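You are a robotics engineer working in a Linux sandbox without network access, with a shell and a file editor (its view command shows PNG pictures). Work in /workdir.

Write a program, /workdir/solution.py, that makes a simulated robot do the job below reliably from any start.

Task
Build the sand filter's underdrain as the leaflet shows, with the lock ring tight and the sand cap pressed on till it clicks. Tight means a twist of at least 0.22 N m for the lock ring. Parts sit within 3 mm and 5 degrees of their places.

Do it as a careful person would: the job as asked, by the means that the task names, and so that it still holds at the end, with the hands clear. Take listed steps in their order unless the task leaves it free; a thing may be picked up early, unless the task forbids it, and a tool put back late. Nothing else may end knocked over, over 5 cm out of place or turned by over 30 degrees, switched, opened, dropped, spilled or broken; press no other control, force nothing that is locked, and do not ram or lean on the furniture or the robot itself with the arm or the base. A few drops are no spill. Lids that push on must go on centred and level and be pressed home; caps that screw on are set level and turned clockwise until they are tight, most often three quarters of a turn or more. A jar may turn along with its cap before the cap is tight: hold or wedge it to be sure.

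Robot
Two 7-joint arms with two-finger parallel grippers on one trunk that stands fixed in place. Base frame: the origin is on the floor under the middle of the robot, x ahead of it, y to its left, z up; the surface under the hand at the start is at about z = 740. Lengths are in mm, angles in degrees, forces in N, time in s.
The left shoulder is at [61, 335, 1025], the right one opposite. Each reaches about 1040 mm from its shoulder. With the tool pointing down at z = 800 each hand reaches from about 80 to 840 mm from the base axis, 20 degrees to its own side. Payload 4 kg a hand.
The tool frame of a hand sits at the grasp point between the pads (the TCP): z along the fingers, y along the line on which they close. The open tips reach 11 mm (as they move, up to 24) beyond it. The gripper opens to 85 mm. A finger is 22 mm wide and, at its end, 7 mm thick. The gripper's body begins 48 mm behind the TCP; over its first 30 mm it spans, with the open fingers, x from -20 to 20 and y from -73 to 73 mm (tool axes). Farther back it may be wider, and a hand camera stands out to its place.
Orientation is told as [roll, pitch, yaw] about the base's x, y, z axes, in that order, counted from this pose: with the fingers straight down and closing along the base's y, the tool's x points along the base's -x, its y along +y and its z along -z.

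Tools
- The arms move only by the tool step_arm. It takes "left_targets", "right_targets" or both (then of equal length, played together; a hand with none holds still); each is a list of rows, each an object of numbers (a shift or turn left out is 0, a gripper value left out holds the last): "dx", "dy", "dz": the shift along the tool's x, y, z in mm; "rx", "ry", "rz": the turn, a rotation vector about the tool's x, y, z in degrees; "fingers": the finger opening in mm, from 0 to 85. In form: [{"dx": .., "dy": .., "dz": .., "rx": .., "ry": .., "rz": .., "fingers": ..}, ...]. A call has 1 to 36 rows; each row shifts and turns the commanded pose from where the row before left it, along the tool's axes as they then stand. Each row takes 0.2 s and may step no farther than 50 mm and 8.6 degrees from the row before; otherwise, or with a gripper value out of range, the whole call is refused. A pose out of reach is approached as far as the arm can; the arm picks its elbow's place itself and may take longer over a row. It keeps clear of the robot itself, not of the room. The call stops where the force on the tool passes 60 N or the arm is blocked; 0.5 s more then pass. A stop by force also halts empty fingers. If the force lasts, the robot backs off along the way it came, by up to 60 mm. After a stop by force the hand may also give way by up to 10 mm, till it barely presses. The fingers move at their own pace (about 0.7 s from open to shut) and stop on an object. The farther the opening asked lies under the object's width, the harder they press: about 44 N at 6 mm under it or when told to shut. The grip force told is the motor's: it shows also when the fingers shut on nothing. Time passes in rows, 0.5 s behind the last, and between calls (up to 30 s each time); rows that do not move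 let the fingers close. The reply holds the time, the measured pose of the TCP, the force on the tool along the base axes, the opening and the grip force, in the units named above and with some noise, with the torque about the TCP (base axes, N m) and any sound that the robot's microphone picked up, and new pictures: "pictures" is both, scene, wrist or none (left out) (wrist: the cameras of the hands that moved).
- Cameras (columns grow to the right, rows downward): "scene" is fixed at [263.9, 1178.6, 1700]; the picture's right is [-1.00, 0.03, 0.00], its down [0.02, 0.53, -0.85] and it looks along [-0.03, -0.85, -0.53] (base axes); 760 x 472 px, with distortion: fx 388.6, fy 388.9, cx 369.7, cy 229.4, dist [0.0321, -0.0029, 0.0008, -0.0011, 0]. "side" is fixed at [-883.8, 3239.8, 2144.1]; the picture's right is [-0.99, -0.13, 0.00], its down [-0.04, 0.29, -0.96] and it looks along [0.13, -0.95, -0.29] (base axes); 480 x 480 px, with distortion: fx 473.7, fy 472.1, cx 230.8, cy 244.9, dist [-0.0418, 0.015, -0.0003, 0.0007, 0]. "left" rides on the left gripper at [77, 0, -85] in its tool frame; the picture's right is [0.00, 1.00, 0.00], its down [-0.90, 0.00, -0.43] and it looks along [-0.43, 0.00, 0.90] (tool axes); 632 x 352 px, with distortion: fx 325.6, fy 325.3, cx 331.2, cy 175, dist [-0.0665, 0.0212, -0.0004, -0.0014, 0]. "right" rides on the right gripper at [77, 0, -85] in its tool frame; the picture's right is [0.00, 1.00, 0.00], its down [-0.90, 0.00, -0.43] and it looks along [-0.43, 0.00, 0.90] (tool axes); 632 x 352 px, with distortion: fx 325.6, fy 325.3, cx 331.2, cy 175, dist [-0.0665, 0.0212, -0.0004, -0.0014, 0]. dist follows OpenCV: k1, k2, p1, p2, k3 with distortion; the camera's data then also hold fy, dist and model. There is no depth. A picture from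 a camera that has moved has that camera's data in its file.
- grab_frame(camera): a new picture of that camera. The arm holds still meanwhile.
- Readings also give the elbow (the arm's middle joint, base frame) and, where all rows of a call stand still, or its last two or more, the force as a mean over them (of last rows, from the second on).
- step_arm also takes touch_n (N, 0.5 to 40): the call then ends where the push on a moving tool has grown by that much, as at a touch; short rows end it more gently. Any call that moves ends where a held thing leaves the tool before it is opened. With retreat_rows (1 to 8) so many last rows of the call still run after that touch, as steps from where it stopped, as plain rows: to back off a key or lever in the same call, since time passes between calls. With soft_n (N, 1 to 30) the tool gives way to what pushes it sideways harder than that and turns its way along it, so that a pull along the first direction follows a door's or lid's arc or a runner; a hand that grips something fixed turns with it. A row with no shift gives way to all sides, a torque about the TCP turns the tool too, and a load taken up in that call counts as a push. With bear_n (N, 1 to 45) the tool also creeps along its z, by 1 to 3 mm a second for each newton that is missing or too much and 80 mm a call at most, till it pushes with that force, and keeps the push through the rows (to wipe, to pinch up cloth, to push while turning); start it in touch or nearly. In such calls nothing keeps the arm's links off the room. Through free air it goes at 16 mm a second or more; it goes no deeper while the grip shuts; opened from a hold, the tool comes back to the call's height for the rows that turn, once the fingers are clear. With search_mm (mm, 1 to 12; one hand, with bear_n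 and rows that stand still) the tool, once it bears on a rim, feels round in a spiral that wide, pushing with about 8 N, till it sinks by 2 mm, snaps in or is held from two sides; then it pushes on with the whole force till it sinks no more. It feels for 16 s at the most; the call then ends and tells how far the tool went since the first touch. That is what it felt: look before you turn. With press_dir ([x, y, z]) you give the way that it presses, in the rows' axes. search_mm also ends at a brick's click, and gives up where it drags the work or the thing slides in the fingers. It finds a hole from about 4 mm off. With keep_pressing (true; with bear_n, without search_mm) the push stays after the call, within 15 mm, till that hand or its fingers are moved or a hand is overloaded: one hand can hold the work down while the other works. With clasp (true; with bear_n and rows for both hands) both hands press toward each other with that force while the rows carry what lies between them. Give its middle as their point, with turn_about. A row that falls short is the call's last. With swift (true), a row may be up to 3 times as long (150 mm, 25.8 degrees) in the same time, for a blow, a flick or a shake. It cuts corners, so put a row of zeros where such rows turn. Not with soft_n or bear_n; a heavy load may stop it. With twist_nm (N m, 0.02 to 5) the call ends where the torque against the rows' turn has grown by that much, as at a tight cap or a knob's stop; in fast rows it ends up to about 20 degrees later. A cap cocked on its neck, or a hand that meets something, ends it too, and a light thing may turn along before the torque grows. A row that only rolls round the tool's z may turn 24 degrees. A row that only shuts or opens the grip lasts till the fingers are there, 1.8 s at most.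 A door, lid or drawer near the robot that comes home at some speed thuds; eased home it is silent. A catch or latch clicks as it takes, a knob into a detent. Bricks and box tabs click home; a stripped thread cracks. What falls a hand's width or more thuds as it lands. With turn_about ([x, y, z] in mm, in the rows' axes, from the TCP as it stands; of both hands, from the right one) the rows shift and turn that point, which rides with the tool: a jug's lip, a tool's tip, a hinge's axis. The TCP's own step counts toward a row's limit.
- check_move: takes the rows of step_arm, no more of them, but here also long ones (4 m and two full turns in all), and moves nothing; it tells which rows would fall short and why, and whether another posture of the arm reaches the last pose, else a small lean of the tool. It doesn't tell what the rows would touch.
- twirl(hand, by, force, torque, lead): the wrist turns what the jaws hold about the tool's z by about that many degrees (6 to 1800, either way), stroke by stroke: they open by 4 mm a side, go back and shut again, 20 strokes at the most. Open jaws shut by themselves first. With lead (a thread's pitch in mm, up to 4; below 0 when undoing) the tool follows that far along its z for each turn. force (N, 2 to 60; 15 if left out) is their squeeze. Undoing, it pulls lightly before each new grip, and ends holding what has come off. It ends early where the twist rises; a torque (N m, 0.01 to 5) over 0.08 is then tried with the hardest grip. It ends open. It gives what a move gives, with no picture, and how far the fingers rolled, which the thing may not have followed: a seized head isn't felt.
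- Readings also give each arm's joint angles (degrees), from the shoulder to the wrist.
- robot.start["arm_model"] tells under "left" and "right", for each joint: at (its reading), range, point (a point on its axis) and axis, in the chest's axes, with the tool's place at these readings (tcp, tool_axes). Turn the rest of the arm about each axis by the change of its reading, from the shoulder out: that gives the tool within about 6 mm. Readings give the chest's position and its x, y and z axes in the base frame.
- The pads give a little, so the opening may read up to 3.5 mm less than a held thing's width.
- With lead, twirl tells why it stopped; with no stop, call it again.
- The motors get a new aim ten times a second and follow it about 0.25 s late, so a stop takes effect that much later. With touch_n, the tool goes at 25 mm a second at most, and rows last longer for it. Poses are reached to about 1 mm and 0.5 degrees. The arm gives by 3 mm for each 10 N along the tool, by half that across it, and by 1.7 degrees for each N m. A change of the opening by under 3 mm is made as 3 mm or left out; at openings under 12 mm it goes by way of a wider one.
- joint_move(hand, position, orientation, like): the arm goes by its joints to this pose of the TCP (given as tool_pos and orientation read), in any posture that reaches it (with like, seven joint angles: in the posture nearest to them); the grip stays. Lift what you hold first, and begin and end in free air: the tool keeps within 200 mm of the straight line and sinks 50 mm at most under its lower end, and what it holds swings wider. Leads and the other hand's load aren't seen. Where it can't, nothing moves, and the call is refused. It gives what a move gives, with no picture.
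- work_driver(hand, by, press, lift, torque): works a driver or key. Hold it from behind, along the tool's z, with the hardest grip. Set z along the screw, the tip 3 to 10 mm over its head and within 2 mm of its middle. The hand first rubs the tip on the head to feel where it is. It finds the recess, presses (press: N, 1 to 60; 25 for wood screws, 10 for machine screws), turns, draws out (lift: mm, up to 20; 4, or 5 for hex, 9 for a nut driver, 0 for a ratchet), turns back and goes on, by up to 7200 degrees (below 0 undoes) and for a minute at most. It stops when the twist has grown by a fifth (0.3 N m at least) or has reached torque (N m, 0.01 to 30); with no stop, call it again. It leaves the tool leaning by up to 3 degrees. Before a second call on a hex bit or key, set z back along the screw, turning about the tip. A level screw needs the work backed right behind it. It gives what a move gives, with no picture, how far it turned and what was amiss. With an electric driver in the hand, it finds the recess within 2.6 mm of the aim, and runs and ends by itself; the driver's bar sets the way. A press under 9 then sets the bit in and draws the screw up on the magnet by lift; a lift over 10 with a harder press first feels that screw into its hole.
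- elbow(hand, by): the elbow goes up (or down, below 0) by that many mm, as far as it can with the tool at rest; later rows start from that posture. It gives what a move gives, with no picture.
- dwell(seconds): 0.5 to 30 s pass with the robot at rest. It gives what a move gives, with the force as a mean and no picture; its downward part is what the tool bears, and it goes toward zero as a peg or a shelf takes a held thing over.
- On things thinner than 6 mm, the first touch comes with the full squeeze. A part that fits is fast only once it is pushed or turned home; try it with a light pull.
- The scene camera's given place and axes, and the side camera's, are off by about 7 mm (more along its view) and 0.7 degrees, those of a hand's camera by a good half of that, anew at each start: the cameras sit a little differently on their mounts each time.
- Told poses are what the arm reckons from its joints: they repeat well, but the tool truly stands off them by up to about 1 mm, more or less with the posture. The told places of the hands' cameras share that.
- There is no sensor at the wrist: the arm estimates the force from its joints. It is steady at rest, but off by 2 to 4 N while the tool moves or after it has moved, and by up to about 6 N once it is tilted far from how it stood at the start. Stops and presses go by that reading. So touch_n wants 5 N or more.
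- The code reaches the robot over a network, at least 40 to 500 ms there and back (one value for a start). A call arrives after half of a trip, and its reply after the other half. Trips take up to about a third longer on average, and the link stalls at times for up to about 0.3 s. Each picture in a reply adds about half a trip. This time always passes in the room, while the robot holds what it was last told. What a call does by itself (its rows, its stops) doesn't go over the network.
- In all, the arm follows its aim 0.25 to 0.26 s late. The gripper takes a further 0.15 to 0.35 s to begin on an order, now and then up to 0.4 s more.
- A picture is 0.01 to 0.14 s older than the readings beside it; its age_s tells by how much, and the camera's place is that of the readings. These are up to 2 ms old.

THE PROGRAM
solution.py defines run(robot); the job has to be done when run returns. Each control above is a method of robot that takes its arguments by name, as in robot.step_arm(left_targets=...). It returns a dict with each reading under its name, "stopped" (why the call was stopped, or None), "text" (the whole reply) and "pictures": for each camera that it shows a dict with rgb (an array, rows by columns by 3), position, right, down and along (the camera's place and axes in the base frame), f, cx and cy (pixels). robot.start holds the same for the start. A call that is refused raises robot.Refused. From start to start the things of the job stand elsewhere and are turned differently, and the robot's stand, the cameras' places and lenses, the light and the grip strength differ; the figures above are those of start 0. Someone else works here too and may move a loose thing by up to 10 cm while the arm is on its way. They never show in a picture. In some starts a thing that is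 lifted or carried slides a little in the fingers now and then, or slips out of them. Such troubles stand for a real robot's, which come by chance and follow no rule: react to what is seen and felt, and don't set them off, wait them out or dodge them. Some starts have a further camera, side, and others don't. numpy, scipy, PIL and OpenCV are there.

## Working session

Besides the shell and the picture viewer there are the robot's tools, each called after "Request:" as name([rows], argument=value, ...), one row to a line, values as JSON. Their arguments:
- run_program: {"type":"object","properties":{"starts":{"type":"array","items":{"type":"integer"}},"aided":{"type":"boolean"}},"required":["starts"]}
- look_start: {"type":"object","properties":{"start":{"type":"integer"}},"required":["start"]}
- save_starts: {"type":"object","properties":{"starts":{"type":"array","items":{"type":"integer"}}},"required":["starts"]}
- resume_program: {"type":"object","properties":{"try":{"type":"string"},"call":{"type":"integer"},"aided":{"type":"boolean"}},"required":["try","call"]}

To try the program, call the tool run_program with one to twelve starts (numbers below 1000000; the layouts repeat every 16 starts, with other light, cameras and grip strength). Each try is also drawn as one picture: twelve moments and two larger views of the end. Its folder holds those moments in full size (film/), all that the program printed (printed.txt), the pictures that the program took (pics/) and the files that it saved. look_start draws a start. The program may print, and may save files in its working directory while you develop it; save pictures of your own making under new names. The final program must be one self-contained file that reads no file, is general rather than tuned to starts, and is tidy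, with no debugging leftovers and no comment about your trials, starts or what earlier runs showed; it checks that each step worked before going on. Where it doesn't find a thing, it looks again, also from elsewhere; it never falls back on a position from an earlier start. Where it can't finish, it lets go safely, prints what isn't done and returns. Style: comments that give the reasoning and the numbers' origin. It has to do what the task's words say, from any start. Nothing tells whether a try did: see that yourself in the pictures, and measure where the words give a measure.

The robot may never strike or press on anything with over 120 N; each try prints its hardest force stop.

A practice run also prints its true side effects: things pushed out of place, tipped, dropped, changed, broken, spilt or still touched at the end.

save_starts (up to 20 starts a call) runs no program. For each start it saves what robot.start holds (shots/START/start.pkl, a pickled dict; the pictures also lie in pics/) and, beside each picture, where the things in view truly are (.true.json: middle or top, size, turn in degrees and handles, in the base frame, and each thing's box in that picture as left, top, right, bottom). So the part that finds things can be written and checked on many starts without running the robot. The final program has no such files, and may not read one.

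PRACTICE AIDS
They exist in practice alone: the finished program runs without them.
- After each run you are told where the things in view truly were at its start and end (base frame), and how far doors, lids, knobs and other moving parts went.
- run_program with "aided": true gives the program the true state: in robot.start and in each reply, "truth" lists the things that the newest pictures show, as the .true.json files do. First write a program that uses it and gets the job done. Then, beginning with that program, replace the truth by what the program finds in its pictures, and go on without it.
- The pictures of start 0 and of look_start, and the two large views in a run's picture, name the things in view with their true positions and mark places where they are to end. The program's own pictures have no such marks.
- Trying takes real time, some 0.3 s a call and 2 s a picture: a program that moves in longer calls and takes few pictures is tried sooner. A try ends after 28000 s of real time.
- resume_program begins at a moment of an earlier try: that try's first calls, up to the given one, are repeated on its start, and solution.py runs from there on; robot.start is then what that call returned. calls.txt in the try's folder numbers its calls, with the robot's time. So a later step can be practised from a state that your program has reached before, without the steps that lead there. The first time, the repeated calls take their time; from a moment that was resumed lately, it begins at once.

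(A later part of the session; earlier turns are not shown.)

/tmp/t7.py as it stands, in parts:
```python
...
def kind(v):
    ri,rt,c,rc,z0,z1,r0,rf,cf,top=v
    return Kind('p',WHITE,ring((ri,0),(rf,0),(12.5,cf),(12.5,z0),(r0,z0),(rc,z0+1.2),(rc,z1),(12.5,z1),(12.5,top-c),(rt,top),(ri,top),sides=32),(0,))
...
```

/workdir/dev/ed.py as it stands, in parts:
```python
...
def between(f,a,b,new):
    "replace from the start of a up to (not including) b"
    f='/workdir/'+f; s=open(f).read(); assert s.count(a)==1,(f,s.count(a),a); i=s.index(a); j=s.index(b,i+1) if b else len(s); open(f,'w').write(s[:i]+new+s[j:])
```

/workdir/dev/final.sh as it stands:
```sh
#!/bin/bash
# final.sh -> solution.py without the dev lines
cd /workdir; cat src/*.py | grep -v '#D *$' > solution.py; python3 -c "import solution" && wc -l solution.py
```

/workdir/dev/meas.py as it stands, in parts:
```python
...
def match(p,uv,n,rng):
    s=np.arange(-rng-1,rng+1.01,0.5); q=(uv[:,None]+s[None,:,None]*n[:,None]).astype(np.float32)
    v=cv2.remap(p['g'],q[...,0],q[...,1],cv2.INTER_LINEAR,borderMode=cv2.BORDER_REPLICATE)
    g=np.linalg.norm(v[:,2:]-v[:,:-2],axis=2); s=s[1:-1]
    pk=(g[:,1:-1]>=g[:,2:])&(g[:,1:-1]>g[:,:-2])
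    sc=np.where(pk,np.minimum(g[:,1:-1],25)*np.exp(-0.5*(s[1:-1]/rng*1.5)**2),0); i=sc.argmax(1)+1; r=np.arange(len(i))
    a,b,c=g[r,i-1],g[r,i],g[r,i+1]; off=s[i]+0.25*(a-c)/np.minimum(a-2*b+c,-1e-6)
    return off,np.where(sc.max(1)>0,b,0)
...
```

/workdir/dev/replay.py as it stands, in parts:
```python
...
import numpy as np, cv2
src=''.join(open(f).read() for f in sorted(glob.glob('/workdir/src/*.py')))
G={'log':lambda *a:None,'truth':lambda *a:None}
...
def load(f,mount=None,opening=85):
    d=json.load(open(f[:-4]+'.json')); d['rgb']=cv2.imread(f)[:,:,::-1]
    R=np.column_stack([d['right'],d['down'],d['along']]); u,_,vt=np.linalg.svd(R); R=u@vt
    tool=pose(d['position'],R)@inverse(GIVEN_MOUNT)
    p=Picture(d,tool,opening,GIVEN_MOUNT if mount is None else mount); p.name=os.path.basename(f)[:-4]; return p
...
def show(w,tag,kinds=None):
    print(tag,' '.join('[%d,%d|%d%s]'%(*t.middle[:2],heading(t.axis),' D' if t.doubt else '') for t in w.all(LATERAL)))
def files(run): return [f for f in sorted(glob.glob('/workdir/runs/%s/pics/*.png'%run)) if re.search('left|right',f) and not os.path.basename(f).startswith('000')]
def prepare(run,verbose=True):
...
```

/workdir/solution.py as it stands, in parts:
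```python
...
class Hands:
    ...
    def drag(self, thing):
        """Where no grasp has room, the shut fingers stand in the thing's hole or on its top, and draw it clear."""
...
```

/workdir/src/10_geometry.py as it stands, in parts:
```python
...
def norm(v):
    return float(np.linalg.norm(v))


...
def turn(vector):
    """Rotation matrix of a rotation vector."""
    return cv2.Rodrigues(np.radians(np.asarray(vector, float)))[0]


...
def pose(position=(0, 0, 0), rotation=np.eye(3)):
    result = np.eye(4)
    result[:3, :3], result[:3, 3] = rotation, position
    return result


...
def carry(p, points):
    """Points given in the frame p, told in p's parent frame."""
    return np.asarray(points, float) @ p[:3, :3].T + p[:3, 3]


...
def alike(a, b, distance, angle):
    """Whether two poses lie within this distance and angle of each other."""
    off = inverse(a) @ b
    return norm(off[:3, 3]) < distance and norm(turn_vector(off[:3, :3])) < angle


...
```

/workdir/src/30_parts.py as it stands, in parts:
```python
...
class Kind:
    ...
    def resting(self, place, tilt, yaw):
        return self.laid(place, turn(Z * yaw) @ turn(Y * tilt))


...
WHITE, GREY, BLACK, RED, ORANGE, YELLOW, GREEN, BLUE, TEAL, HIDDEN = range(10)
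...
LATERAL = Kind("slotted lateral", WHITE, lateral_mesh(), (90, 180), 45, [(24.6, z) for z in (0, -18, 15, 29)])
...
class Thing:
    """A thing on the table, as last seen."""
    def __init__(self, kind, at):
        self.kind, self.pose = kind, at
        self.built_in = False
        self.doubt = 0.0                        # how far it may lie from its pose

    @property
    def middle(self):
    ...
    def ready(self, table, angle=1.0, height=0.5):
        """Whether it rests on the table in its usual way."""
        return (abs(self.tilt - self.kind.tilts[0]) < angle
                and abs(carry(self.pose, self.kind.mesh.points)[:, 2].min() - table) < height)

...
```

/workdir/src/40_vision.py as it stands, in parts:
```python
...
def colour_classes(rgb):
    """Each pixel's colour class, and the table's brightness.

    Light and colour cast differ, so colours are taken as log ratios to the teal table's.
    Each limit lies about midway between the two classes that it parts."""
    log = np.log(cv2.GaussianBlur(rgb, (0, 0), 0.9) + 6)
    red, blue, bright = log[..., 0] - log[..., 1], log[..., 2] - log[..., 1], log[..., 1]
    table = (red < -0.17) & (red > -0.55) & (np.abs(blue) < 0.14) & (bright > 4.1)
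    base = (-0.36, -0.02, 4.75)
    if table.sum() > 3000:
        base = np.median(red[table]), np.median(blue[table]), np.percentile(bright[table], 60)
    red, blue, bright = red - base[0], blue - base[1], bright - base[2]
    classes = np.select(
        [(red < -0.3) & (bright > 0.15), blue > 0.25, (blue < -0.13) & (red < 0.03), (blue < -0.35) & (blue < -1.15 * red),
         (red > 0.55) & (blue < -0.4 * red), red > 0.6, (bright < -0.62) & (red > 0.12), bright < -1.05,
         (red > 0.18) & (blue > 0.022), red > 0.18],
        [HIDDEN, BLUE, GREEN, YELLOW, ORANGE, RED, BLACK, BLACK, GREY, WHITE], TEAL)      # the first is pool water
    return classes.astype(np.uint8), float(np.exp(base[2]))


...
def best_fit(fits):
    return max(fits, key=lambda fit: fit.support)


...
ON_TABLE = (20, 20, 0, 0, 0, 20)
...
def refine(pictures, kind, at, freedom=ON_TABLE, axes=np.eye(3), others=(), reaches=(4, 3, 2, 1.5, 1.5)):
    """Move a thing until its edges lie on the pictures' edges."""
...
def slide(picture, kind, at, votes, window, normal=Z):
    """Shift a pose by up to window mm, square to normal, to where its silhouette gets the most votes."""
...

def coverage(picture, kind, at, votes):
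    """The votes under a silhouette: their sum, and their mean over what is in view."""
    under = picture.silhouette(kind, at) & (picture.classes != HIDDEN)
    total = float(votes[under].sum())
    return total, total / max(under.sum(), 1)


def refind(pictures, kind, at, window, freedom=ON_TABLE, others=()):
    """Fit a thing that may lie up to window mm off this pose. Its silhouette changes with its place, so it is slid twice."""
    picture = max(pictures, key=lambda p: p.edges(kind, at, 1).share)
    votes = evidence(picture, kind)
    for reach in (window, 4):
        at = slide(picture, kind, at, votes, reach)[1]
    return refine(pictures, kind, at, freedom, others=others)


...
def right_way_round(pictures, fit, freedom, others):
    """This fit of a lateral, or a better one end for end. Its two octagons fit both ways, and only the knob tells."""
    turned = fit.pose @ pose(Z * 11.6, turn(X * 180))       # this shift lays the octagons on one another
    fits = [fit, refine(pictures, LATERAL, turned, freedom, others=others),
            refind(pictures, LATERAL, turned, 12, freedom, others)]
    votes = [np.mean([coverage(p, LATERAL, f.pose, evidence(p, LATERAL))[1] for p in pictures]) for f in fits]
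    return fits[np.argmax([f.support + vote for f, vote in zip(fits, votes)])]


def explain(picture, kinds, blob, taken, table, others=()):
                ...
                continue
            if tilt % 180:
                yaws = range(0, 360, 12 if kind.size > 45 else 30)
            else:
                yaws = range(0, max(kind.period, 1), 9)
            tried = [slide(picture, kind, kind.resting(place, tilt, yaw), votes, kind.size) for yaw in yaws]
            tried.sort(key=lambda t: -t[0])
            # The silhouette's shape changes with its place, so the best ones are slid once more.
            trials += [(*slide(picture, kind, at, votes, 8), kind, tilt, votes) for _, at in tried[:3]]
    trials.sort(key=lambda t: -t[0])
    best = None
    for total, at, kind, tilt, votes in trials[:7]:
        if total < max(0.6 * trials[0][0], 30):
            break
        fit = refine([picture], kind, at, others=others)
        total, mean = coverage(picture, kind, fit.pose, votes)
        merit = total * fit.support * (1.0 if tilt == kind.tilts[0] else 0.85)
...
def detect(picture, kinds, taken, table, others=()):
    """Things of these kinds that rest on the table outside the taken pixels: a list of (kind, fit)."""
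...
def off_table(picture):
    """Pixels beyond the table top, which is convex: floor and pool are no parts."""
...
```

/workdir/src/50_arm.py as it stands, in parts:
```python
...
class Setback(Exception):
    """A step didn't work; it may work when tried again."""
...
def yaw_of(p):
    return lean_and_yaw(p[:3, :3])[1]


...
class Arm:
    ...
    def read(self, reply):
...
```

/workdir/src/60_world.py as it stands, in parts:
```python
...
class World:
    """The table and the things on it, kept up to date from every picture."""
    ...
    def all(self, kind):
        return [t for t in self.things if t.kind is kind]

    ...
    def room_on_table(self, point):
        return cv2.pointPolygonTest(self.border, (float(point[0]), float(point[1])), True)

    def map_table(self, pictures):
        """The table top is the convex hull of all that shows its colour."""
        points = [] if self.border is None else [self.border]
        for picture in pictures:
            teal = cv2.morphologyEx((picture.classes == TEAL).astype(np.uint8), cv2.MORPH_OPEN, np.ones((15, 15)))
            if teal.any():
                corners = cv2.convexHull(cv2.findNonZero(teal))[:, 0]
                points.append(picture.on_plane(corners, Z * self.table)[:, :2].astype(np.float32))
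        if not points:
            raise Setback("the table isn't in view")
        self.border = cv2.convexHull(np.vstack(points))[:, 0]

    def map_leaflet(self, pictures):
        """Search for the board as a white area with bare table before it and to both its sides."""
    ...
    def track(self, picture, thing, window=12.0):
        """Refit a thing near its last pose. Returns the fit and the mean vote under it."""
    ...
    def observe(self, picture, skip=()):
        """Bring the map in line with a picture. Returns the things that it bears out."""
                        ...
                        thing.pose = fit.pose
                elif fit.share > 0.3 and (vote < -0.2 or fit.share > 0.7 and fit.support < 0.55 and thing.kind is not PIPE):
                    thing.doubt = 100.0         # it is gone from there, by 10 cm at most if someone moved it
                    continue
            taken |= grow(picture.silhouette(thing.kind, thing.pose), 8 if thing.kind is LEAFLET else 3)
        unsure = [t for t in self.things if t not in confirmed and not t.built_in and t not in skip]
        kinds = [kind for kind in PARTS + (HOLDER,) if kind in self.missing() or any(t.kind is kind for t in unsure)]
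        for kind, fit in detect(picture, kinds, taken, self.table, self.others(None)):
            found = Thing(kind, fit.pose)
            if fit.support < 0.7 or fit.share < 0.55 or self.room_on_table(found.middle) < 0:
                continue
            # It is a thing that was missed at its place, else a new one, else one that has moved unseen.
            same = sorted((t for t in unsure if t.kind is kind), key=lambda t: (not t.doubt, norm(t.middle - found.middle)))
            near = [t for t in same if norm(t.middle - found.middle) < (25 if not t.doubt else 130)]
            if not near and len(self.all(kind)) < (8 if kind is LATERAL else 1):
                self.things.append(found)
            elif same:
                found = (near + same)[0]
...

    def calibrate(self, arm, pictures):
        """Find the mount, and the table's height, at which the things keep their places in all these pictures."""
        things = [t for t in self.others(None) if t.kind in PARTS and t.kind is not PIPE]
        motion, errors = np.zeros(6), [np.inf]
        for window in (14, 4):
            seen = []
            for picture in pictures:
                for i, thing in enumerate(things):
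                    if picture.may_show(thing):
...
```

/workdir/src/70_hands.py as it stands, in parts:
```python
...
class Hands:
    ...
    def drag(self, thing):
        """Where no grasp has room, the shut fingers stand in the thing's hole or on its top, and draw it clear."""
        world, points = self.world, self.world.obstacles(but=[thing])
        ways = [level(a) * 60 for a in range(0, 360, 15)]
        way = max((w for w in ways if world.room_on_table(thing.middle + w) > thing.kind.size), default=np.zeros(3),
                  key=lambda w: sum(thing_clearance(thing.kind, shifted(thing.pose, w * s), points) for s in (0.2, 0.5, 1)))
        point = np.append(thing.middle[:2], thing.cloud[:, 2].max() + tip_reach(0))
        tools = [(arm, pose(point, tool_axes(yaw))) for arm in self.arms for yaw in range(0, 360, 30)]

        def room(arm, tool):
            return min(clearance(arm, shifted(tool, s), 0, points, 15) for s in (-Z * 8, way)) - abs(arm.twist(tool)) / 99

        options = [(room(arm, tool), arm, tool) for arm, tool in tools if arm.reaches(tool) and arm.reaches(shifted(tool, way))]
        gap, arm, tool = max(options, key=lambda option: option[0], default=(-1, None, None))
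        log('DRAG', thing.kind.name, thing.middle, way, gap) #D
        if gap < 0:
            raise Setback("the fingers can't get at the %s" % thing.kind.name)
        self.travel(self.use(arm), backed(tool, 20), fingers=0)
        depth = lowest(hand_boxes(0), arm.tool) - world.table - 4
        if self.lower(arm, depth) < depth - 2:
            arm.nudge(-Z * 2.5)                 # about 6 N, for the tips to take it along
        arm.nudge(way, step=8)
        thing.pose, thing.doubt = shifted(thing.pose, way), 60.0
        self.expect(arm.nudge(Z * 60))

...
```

```bash
cd /workdir && export OMP_NUM_THREADS=1 OPENBLAS_NUM_THREADS=1; cp -r src /tmp/src_072; cat dev/ed.py | head -20; python3 - <<'EOF'
import re
def sub(path, old, new):
    s=open(path).read(); assert s.count(old)==1,(path,old,s.count(old)); open(path,'w').write(s.replace(old,new))
V='/workdir/src/40_vision.py'; W='/workdir/src/60_world.py'; P='/workdir/src/30_parts.py'; H='/workdir/src/70_hands.py'
sub(V,'''         (red > 0.18) & (blue > 0.022), red > 0.18],
        [HIDDEN, BLUE, GREEN, YELLOW, ORANGE, RED, BLACK, BLACK, GREY, WHITE], TEAL)      # the first is pool water
''','''         (red > 0.18) & (blue > 0.022), red > 0.18, red < -0.3],
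        # The first and the last are the pool's water, in the sun and in the shade.
        [HIDDEN, BLUE, GREEN, YELLOW, ORANGE, RED, BLACK, BLACK, GREY, WHITE, HIDDEN], TEAL)
''')
sub(V,'''def coverage(picture''','''def fine_slide(picture, kind, at, votes, window):
    """The like over the table for a short way. A lateral is turned too: each degree swings its ends by 0.9 mm."""
    middle = carry(at, kind.middle)
    turned = (pose(middle, turn(Z * a)) @ pose(-middle) @ at for a in (range(-6, 7, 2) if kind is LATERAL else (0,)))
    return max((slide(picture, kind, p, votes, window) for p in turned), key=lambda trial: trial[0])


def coverage(picture''')
sub(V,'''    for reach in (window, 4):
        at = slide(picture, kind, at, votes, reach)[1]
    return refine''','''    at = fine_slide(picture, kind, slide(picture, kind, at, votes, window)[1], votes, 4)[1]
    return refine''')
sub(V,'''    turned = fit.pose @ pose(Z * 11.6, turn(X * 180))       # this shift lays the octagons on one another
    fits = [fit, refine(pictures, LATERAL, turned, freedom, others=others),
            refind(pictures, LATERAL, turned, 12, freedom, others)]
''','''    over = pose(Z * 11.6, turn(X * 180))        # this shift lays the octagons on one another
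    turned = best_fit([refine(pictures, LATERAL, fit.pose @ over, freedom, others=others),
                       refind(pictures, LATERAL, fit.pose @ over, 12, freedom, others)])
    fits = [fit, turned]
    if turned.support > fit.support:            # it may only have settled better, so the first way is tried from there
        fits.append(refine(pictures, LATERAL, turned.pose @ over, freedom, others=others))
''')
sub(V,'''(*slide(picture, kind, at, votes, 8), kind, tilt, votes)''','''(*fine_slide(picture, kind, at, votes, 8), kind, tilt, votes)''')
sub(W,'''        """The table top is the convex hull of all that shows its colour."""''','''        """The table top is the convex hull of the largest patch of its colour in each picture."""''')
sub(W,'''                corners = cv2.convexHull(cv2.findNonZero(teal))[:, 0]
''','''                patches = cv2.findContours(teal, cv2.RETR_EXTERNAL, cv2.CHAIN_APPROX_SIMPLE)[0]
                corners = cv2.convexHull(max(patches, key=cv2.contourArea))[:, 0]
''')
EOF
grep -n "right_way_round" src/*.py
```

```text
def sub(f,a,b):
    f='/workdir/'+f; s=open(f).read(); assert s.count(a)==1,(f,s.count(a),a); open(f,'w').write(s.replace(a,b))
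def between(f,a,b,new):
    "replace from the start of a up to (not including) b"
    f='/workdir/'+f; s=open(f).read(); assert s.count(a)==1,(f,s.count(a),a); i=s.index(a); j=s.index(b,i+1) if b else len(s); open(f,'w').write(s[:i]+new+s[j:])
src/40_vision.py:287:def right_way_round(pictures, fit, freedom, others):
src/60_world.py:71:            fit = right_way_round([picture], fit, freedom, others)
src/80_job.py:192:            if fit.support > 0.65 and fit.share > 0.6 and right_way_round(pictures, fit, ON_TABLE, others) is fit:
```

```bash
cd /workdir && export OMP_NUM_THREADS=1 OPENBLAS_NUM_THREADS=1; python3 - <<'EOF'
import sys; sys.path.insert(0,'dev')
from ed import *
sub('src/80_job.py','''            if fit.support > 0.65 and fit.share > 0.6 and right_way_round(pictures, fit, ON_TABLE, others) is fit:
''','''            knob_in = np.dot(right_way_round(pictures, fit, ON_TABLE, others).pose[:3, 2], lateral.axis) > 0
            if fit.support > 0.65 and fit.share > 0.6 and knob_in:
''')
sub('src/30_parts.py','''        self.doubt = 0.0                        # how far it may lie from its pose
''','''        self.doubt = 0.0                        # how far it may lie from its pose
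        self.seen_from = set()                  # the camera's places, to 10 cm, from where it was borne out
''')
between('src/60_world.py','''            found = Thing(kind, fit.pose)
''','''    def calibrate(self''','''            middle = carry(fit.pose, kind.middle)
            if fit.support < 0.7 or fit.share < 0.55 or self.room_on_table(middle) < 0:
                continue
            thing = self.identify(kind, middle, [t for t in unsure if t not in confirmed])
            if thing is not None:
                thing.pose = fit.pose
                # One picture isn't enough to tell how a fallen thing lies.
                thing.doubt = 0.0 if thing.ready(self.table) else 30.0
                confirmed.append(thing)
        for thing in confirmed:
            thing.seen_from.add(tuple(picture.eye // 100))
        return confirmed

    def identify(self, kind, middle, unsure):
        """Which thing it is that shows at this place, or None if all of its kind are known to lie elsewhere."""
        def away(thing):
            return norm(thing.middle - middle)

        same = sorted((t for t in unsure if t.kind is kind), key=lambda t: (not t.doubt, away(t)))
        within_reach = [t for t in same if away(t) < 130]       # the 10 cm that someone may move it, and a margin
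        missed_here = [t for t in within_reach if t.doubt or away(t) < 25]
        if not missed_here and len(self.all(kind)) < (8 if kind is LATERAL else 1):
            self.things.append(Thing(kind, pose()))
            return self.things[-1]
        # What has shown from one place alone may have been something else.
        lost_or_false = [t for t in same if t.doubt or len(t.seen_from) < 2]
        return next(iter(missed_here + lost_or_false + within_reach), None)

''')
sub('src/70_hands.py','''        if gap < 0:
            raise Setback("the fingers can't get at''','''        if gap < 0:
            thing.doubt = 30.0                  # so that it is looked at again
            raise Setback("the fingers can't get at''')
EOF
sed -n 100,150p src/60_world.py; sed -n 1,30p src/10_geometry.py; grep -n "def pose" -A8 src/10_geometry.py
```

```text
                thing.pose = refine(pictures, kind, thing.pose, others=others).pose
            log('   located', thing.middle, 'tilt', thing.tilt, 'yaw', thing.yaw, 'low', thing.cloud[:, 2].min() - self.table) #D
        truth(kind.name) #D

    def observe(self, picture, skip=()):
        """Bring the map in line with a picture. Returns the things that it bears out."""
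        taken, confirmed = off_table(picture), []
        for thing in self.things:
            if thing.doubt or not picture.may_show(thing):
                continue
            if thing.kind is not LEAFLET and not thing.built_in and thing not in skip:
                fit, vote = self.track(picture, thing)
                if fit.support > 0.65 and fit.share > 0.3 and vote > 0.2:
                    confirmed.append(thing)
                    if fit.share > 0.55:
                        thing.pose = fit.pose
                elif fit.share > 0.3 and (vote < -0.2 or fit.share > 0.7 and fit.support < 0.55 and thing.kind is not PIPE):
                    thing.doubt = 100.0         # it is gone from there, by 10 cm at most if someone moved it
                    continue
            taken |= grow(picture.silhouette(thing.kind, thing.pose), 8 if thing.kind is LEAFLET else 3)
        unsure = [t for t in self.things if t not in confirmed and not t.built_in and t not in skip]
        kinds = [kind for kind in PARTS + (HOLDER,) if kind in self.missing() or any(t.kind is kind for t in unsure)]
        for kind, fit in detect(picture, kinds, taken, self.table, self.others(None)):
            middle = carry(fit.pose, kind.middle)
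            if fit.support < 0.7 or fit.share < 0.55 or self.room_on_table(middle) < 0:
                continue
            thing = self.identify(kind, middle, [t for t in unsure if t not in confirmed])
            if thing is not None:
                thing.pose = fit.pose
                # One picture isn't enough to tell how a fallen thing lies.
                thing.doubt = 0.0 if thing.ready(self.table) else 30.0
                confirmed.append(thing)
        for thing in confirmed:
            thing.seen_from.add(tuple(picture.eye // 100))
        return confirmed

    def identify(self, kind, middle, unsure):
        """Which thing it is that shows at this place, or None if all of its kind are known to lie elsewhere."""
        def away(thing):
            return norm(thing.middle - middle)

        same = sorted((t for t in unsure if t.kind is kind), key=lambda t: (not t.doubt, away(t)))
        within_reach = [t for t in same if away(t) < 130]       # the 10 cm that someone may move it, and a margin
        missed_here = [t for t in within_reach if t.doubt or away(t) < 25]
        if not missed_here and len(self.all(kind)) < (8 if kind is LATERAL else 1):
            self.things.append(Thing(kind, pose()))
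            return self.things[-1]
        # What has shown from one place alone may have been something else.
        lost_or_false = [t for t in same if t.doubt or len(t.seen_from) < 2]
        return next(iter(missed_here + lost_or_false + within_reach), None)

"""Build a sand filter's underdrain with two arms and their hand cameras.

The leaflet's order: hub, eight laterals, cover, sealing ring, lock ring, standpipe, basket, shield, sand cap.

The table is surveyed with the hand cameras, and models of the parts are fitted to the pictures' edges. From the
map that this gives, the next step is chosen each time anew, so a part that was moved or has slipped is simply
looked for and taken again. Every step is checked by sight, touch or sound; one that fails raises Setback."""

import re
from collections import namedtuple
from contextlib import suppress
from itertools import islice, product

import numpy as np
import cv2
from scipy.optimize import least_squares
from scipy.spatial import ConvexHull


# ---------------------------------------------------------------------------
# Geometry. Lengths are in mm, angles in degrees, poses are 4 x 4 matrices.
# ---------------------------------------------------------------------------

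X, Y, Z = np.eye(3)
DOWN = np.diag([-1.0, 1.0, -1.0])       # tool axes at orientation [0, 0, 0]


def norm(v):
    return float(np.linalg.norm(v))

67:def pose(position=(0, 0, 0), rotation=np.eye(3)):
68-    result = np.eye(4)
69-    result[:3, :3], result[:3, 3] = rotation, position
70-    return result
71-
72-
73-def inverse(p):
74-    return pose(-p[:3, :3].T @ p[:3, 3], p[:3, :3].T)
75-
```

```bash
cd /workdir && export OMP_NUM_THREADS=1 OPENBLAS_NUM_THREADS=1; python3 - <<'EOF'
import sys; sys.path.insert(0,'dev')
from ed import *
sub('src/60_world.py','''        lost_or_false = [t for t in same if t.doubt or len(t.seen_from) < 2]
        return next(iter(missed_here + lost_or_false + within_reach), None)
''','''        lost_or_false = [t for t in same if t.doubt or len(t.seen_from) < 2]
        thing = next(iter(missed_here + lost_or_false + within_reach), None)
        if thing is not None and thing not in within_reach:
            thing.seen_from.clear()
        return thing
''')
EOF
sed -i "s#^src=''.join(open(f).read() for f in sorted(glob.glob('/workdir/src/\*.py')))#src=''.join(open(f).read() for f in sorted(glob.glob(os.environ.get('SRC','/workdir/src')+'/*.py')))#" dev/replay.py
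time python3 dev/replay.py 072_start434 | sed -n '8,20p;$p'
cat > /tmp/reg1.py <<'EOF'
# close-up laterals: track from a perturbed start, and detect
import sys,pickle,time; sys.path.insert(0,'/workdir/dev')
from replay import *
if not os.path.exists('/tmp/cases.pkl'):
    cases=[]
    for run in ['072_start%d'%s for s in (424,426,428,430,432,434)]+['069_start%d'%s for s in (413,415,419,421)]:
        w,arms,rest,pics=prepare(run,False)
        for f in rest:
            s='left' if 'left' in os.path.basename(f) else 'right'
            p=load(f,arms[s].mount,41)
            if abs(p.tool[2,3]-arms[s].table-96)<1.5 and p.tool[2,2]<-0.999:
                at=(p.tool@pose((20,0,70)))[:3,3]; at[2]=arms[s].table
                t=LATERAL.resting(at,90,yaw_of(p.tool))
                fit=best_fit(refine([p],LATERAL,t@pose(rotation=turn(X*a))@pose(Y*y)) for a in (0,-2,2) for y in (0,-2,2))
                if fit.support>0.82 and fit.share>0.9: cases.append((f,arms[s].mount,arms[s].table,fit.pose))
    pickle.dump(cases,open('/tmp/cases.pkl','wb'))
cases=pickle.load(open('/tmp/cases.pkl','rb')); rng=np.random.default_rng(0)
ok=wrong=lost=0; det=detwrong=0; t1=t2=0
for f,mount,table,true in cases:
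    p=load(f,mount,41); w=World(); w.table=table; m=carry(true,LATERAL.middle)
    for k in range(3):
        start=pose(m+np.append(rng.uniform(-5,5,2),0),turn(Z*rng.uniform(-5,5)))@pose(-m)@true
        t=Thing(LATERAL,start); w.things=[t]; c=time.time(); fit,v=w.track(p,t); t1+=time.time()-c
        if alike(fit.pose,true,1.5,1.5): ok+=1
        elif fit.support>0.65: wrong+=1
        else: lost+=1
    c=time.time(); found=[x for k,x in detect(p,[LATERAL],off_table(p),table) if norm(carry(x.pose,LATERAL.middle)-m)<20 and x.support>0.7]; t2+=time.time()-c
    if found: 
        if alike(found[0].pose,true,1.5,1.5): det+=1
        else: detwrong+=1
print(len(cases),'track ok',ok,'wrong',wrong,'lost',lost,'%.2fs'%(t1/3/len(cases)),'| detect ok',det,'wrong',detwrong,'%.2fs'%(t2/len(cases)))
EOF
time python3 /tmp/reg1.py
```

```text
025_right [490,199|111] [525,42|-38] [559,391|-12] [603,233|11] [652,72|-84] [762,229|174] [371,172|101] [387,353|-119]
028_right [490,199|111] [525,42|-38] [559,391|-12] [603,233|11] [652,72|-84] [762,229|174] [371,172|101] [387,353|-119]
030_right [490,199|111] [525,42|-38] [559,391|-12] [603,233|11] [652,72|-84] [762,229|174] [371,172|101] [387,353|-119]
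033_right [485,200|111] [520,43|-38] [559,391|-12] [603,233|11] [652,72|-84] [762,229|174] [371,164|100] [387,353|-119]
035_right [485,200|111] [520,43|-38] [559,391|-12] [603,233|11] [652,72|-84] [762,229|174] [371,164|100] [387,353|-119]
calibrate left True 12 740.6497178919528
calibrate right True 12 741.1325887049304
005_left [483,207|112] [520,48|-37] [557,391|-12] [597,242|12] [652,84|-83] [758,241|175] [368,167|100] [383,352|-119]
008_left [482,207|112] [519,48|-37] [557,391|-12] [596,242|12] [652,85|-83] [758,241|175] [367,169|101] [383,352|-120]
010_left [482,207|112] [519,48|-37] [556,391|-12] [595,242|12] [652,85|-83] [758,241|174] [367,169|101] [383,352|-120]
012_left [482,207|112] [519,48|-37] [557,390|-12] [595,242|12] [652,85|-83] [758,240|174] [367,169|101] [383,352|-120]
015_left [483,207|112] [520,48|-37] [558,392|-12] [597,243|12] [652,85|-83] [758,240|174] [368,169|101] [384,353|-120]
017_left [483,207|112] [520,48|-37] [558,392|-12] [597,241|12] [653,84|-83] [758,240|174] [368,169|101] [384,353|-120]
069_right [483,205|112] [520,46|-37] [558,390|-12] [598,240|12] [653,83|-83] [760,239|174] [368,167|100] [383,352|-120]
90 track ok 270 wrong 0 lost 0 0.07s | detect ok 90 wrong 0 0.58s
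real	0m26.019s
user	0m25.991s
sys	0m0.402s

real	6m18.073s
user	6m18.601s
sys	0m4.858s
```

```bash
cd /workdir && export OMP_NUM_THREADS=1 OPENBLAS_NUM_THREADS=1; time SRC=/tmp/src_072 python3 /tmp/reg1.py
```

```text
90 track ok 172 wrong 53 lost 45 0.05s | detect ok 42 wrong 0 0.40s
real	0m52.745s
user	0m53.891s
sys	0m1.423s
```

```bash
cd /workdir && export OMP_NUM_THREADS=1 OPENBLAS_NUM_THREADS=1; cat > /tmp/t5.py <<'EOF'
import sys; sys.path.insert(0,'/workdir/dev')
from replay import *
runs=sorted(os.path.basename(d) for d in glob.glob('/workdir/runs/*') if re.match('0(65|69|72|44|45)_',os.path.basename(d)))
S=[]
for run in runs:
    w=World(); w.map_table([load(f) for f in files(run)[:12]]); b=w.border
    S.append((np.ptp(b[:,0]),np.ptp(b[:,1]),cv2.contourArea(b)/1e4))
S=np.array(S); print('depth, width, area: min',S.min(0),'max',S.max(0),len(S))
# a false lateral planted before the survey
fs=files('072_start434'); ev=[load(f) for f in fs[:12]]; w=World(); w.map_table(ev); w.map_leaflet(ev)
g=Thing(LATERAL,LATERAL.resting(np.array([1013,-900,740.]),90,87)); g.seen_from={1}; w.things.append(g)
for p in ev: w.observe(p); show(w,p.name)
EOF
time python3 /tmp/t5.py
```

```text
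depth, width, area: min [ 709.32 1289.17   90.18] max [ 752.53 1338.46   97.69] 60
005_left [1013,-900|87] [483,201|112] [520,44|-37] [558,384|-12] [596,236|12] [651,80|-83] [756,235|175]
008_left [1013,-900|87] [484,204|112] [520,47|-37] [558,385|-12] [597,239|12] [651,82|-83] [386,347|-120] [370,166|101]
010_left [1013,-900|87] [484,204|112] [520,47|-37] [557,388|-13] [596,241|12] [651,82|-83] [386,349|-120] [755,240|174]
012_left [1013,-900|87] [484,204|112] [520,47|-37] [559,388|-12] [596,241|12] [651,82|-83] [386,349|-120] [758,240|174]
015_left [371,172|101] [485,210|112] [522,52|-37] [559,391|-12] [597,244|12] [651,82|-83] [387,353|-119] [758,240|174]
017_left [371,172|101] [485,210|112] [522,52|-37] [559,391|-12] [601,245|12] [656,89|-83] [387,353|-119] [761,244|174]
023_right [371,172|101] [490,199|111] [525,42|-38] [559,391|-12] [603,233|11] [655,76|-84] [387,353|-119] [762,229|174]
025_right [371,172|101] [490,199|111] [525,42|-38] [559,391|-12] [603,233|11] [652,72|-84] [387,353|-119] [762,229|174]
028_right [371,172|101] [490,199|111] [525,42|-38] [559,391|-12] [603,233|11] [652,72|-84] [387,353|-119] [762,229|174]
030_right [371,172|101] [490,199|111] [525,42|-38] [559,391|-12] [603,233|11] [652,72|-84] [387,353|-119] [762,229|174]
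033_right [371,164|100] [485,200|111] [520,43|-38] [559,391|-12] [603,233|11] [652,72|-84] [387,353|-119] [762,229|174]
035_right [371,164|100] [485,200|111] [520,43|-38] [559,391|-12] [603,233|11] [652,72|-84] [387,353|-119] [762,229|174]
real	0m18.661s
user	0m17.801s
sys	0m1.030s
```

```bash
cd /workdir && export OMP_NUM_THREADS=1 OPENBLAS_NUM_THREADS=1; dev/final.sh && python3 dev/lint.py | head -4; cp solution.py dev/final_074.py.bak
```

```text
2350 solution.py
unused top ['run']
attrs set, never read set()
unused in locate {'taken'}
long []
```

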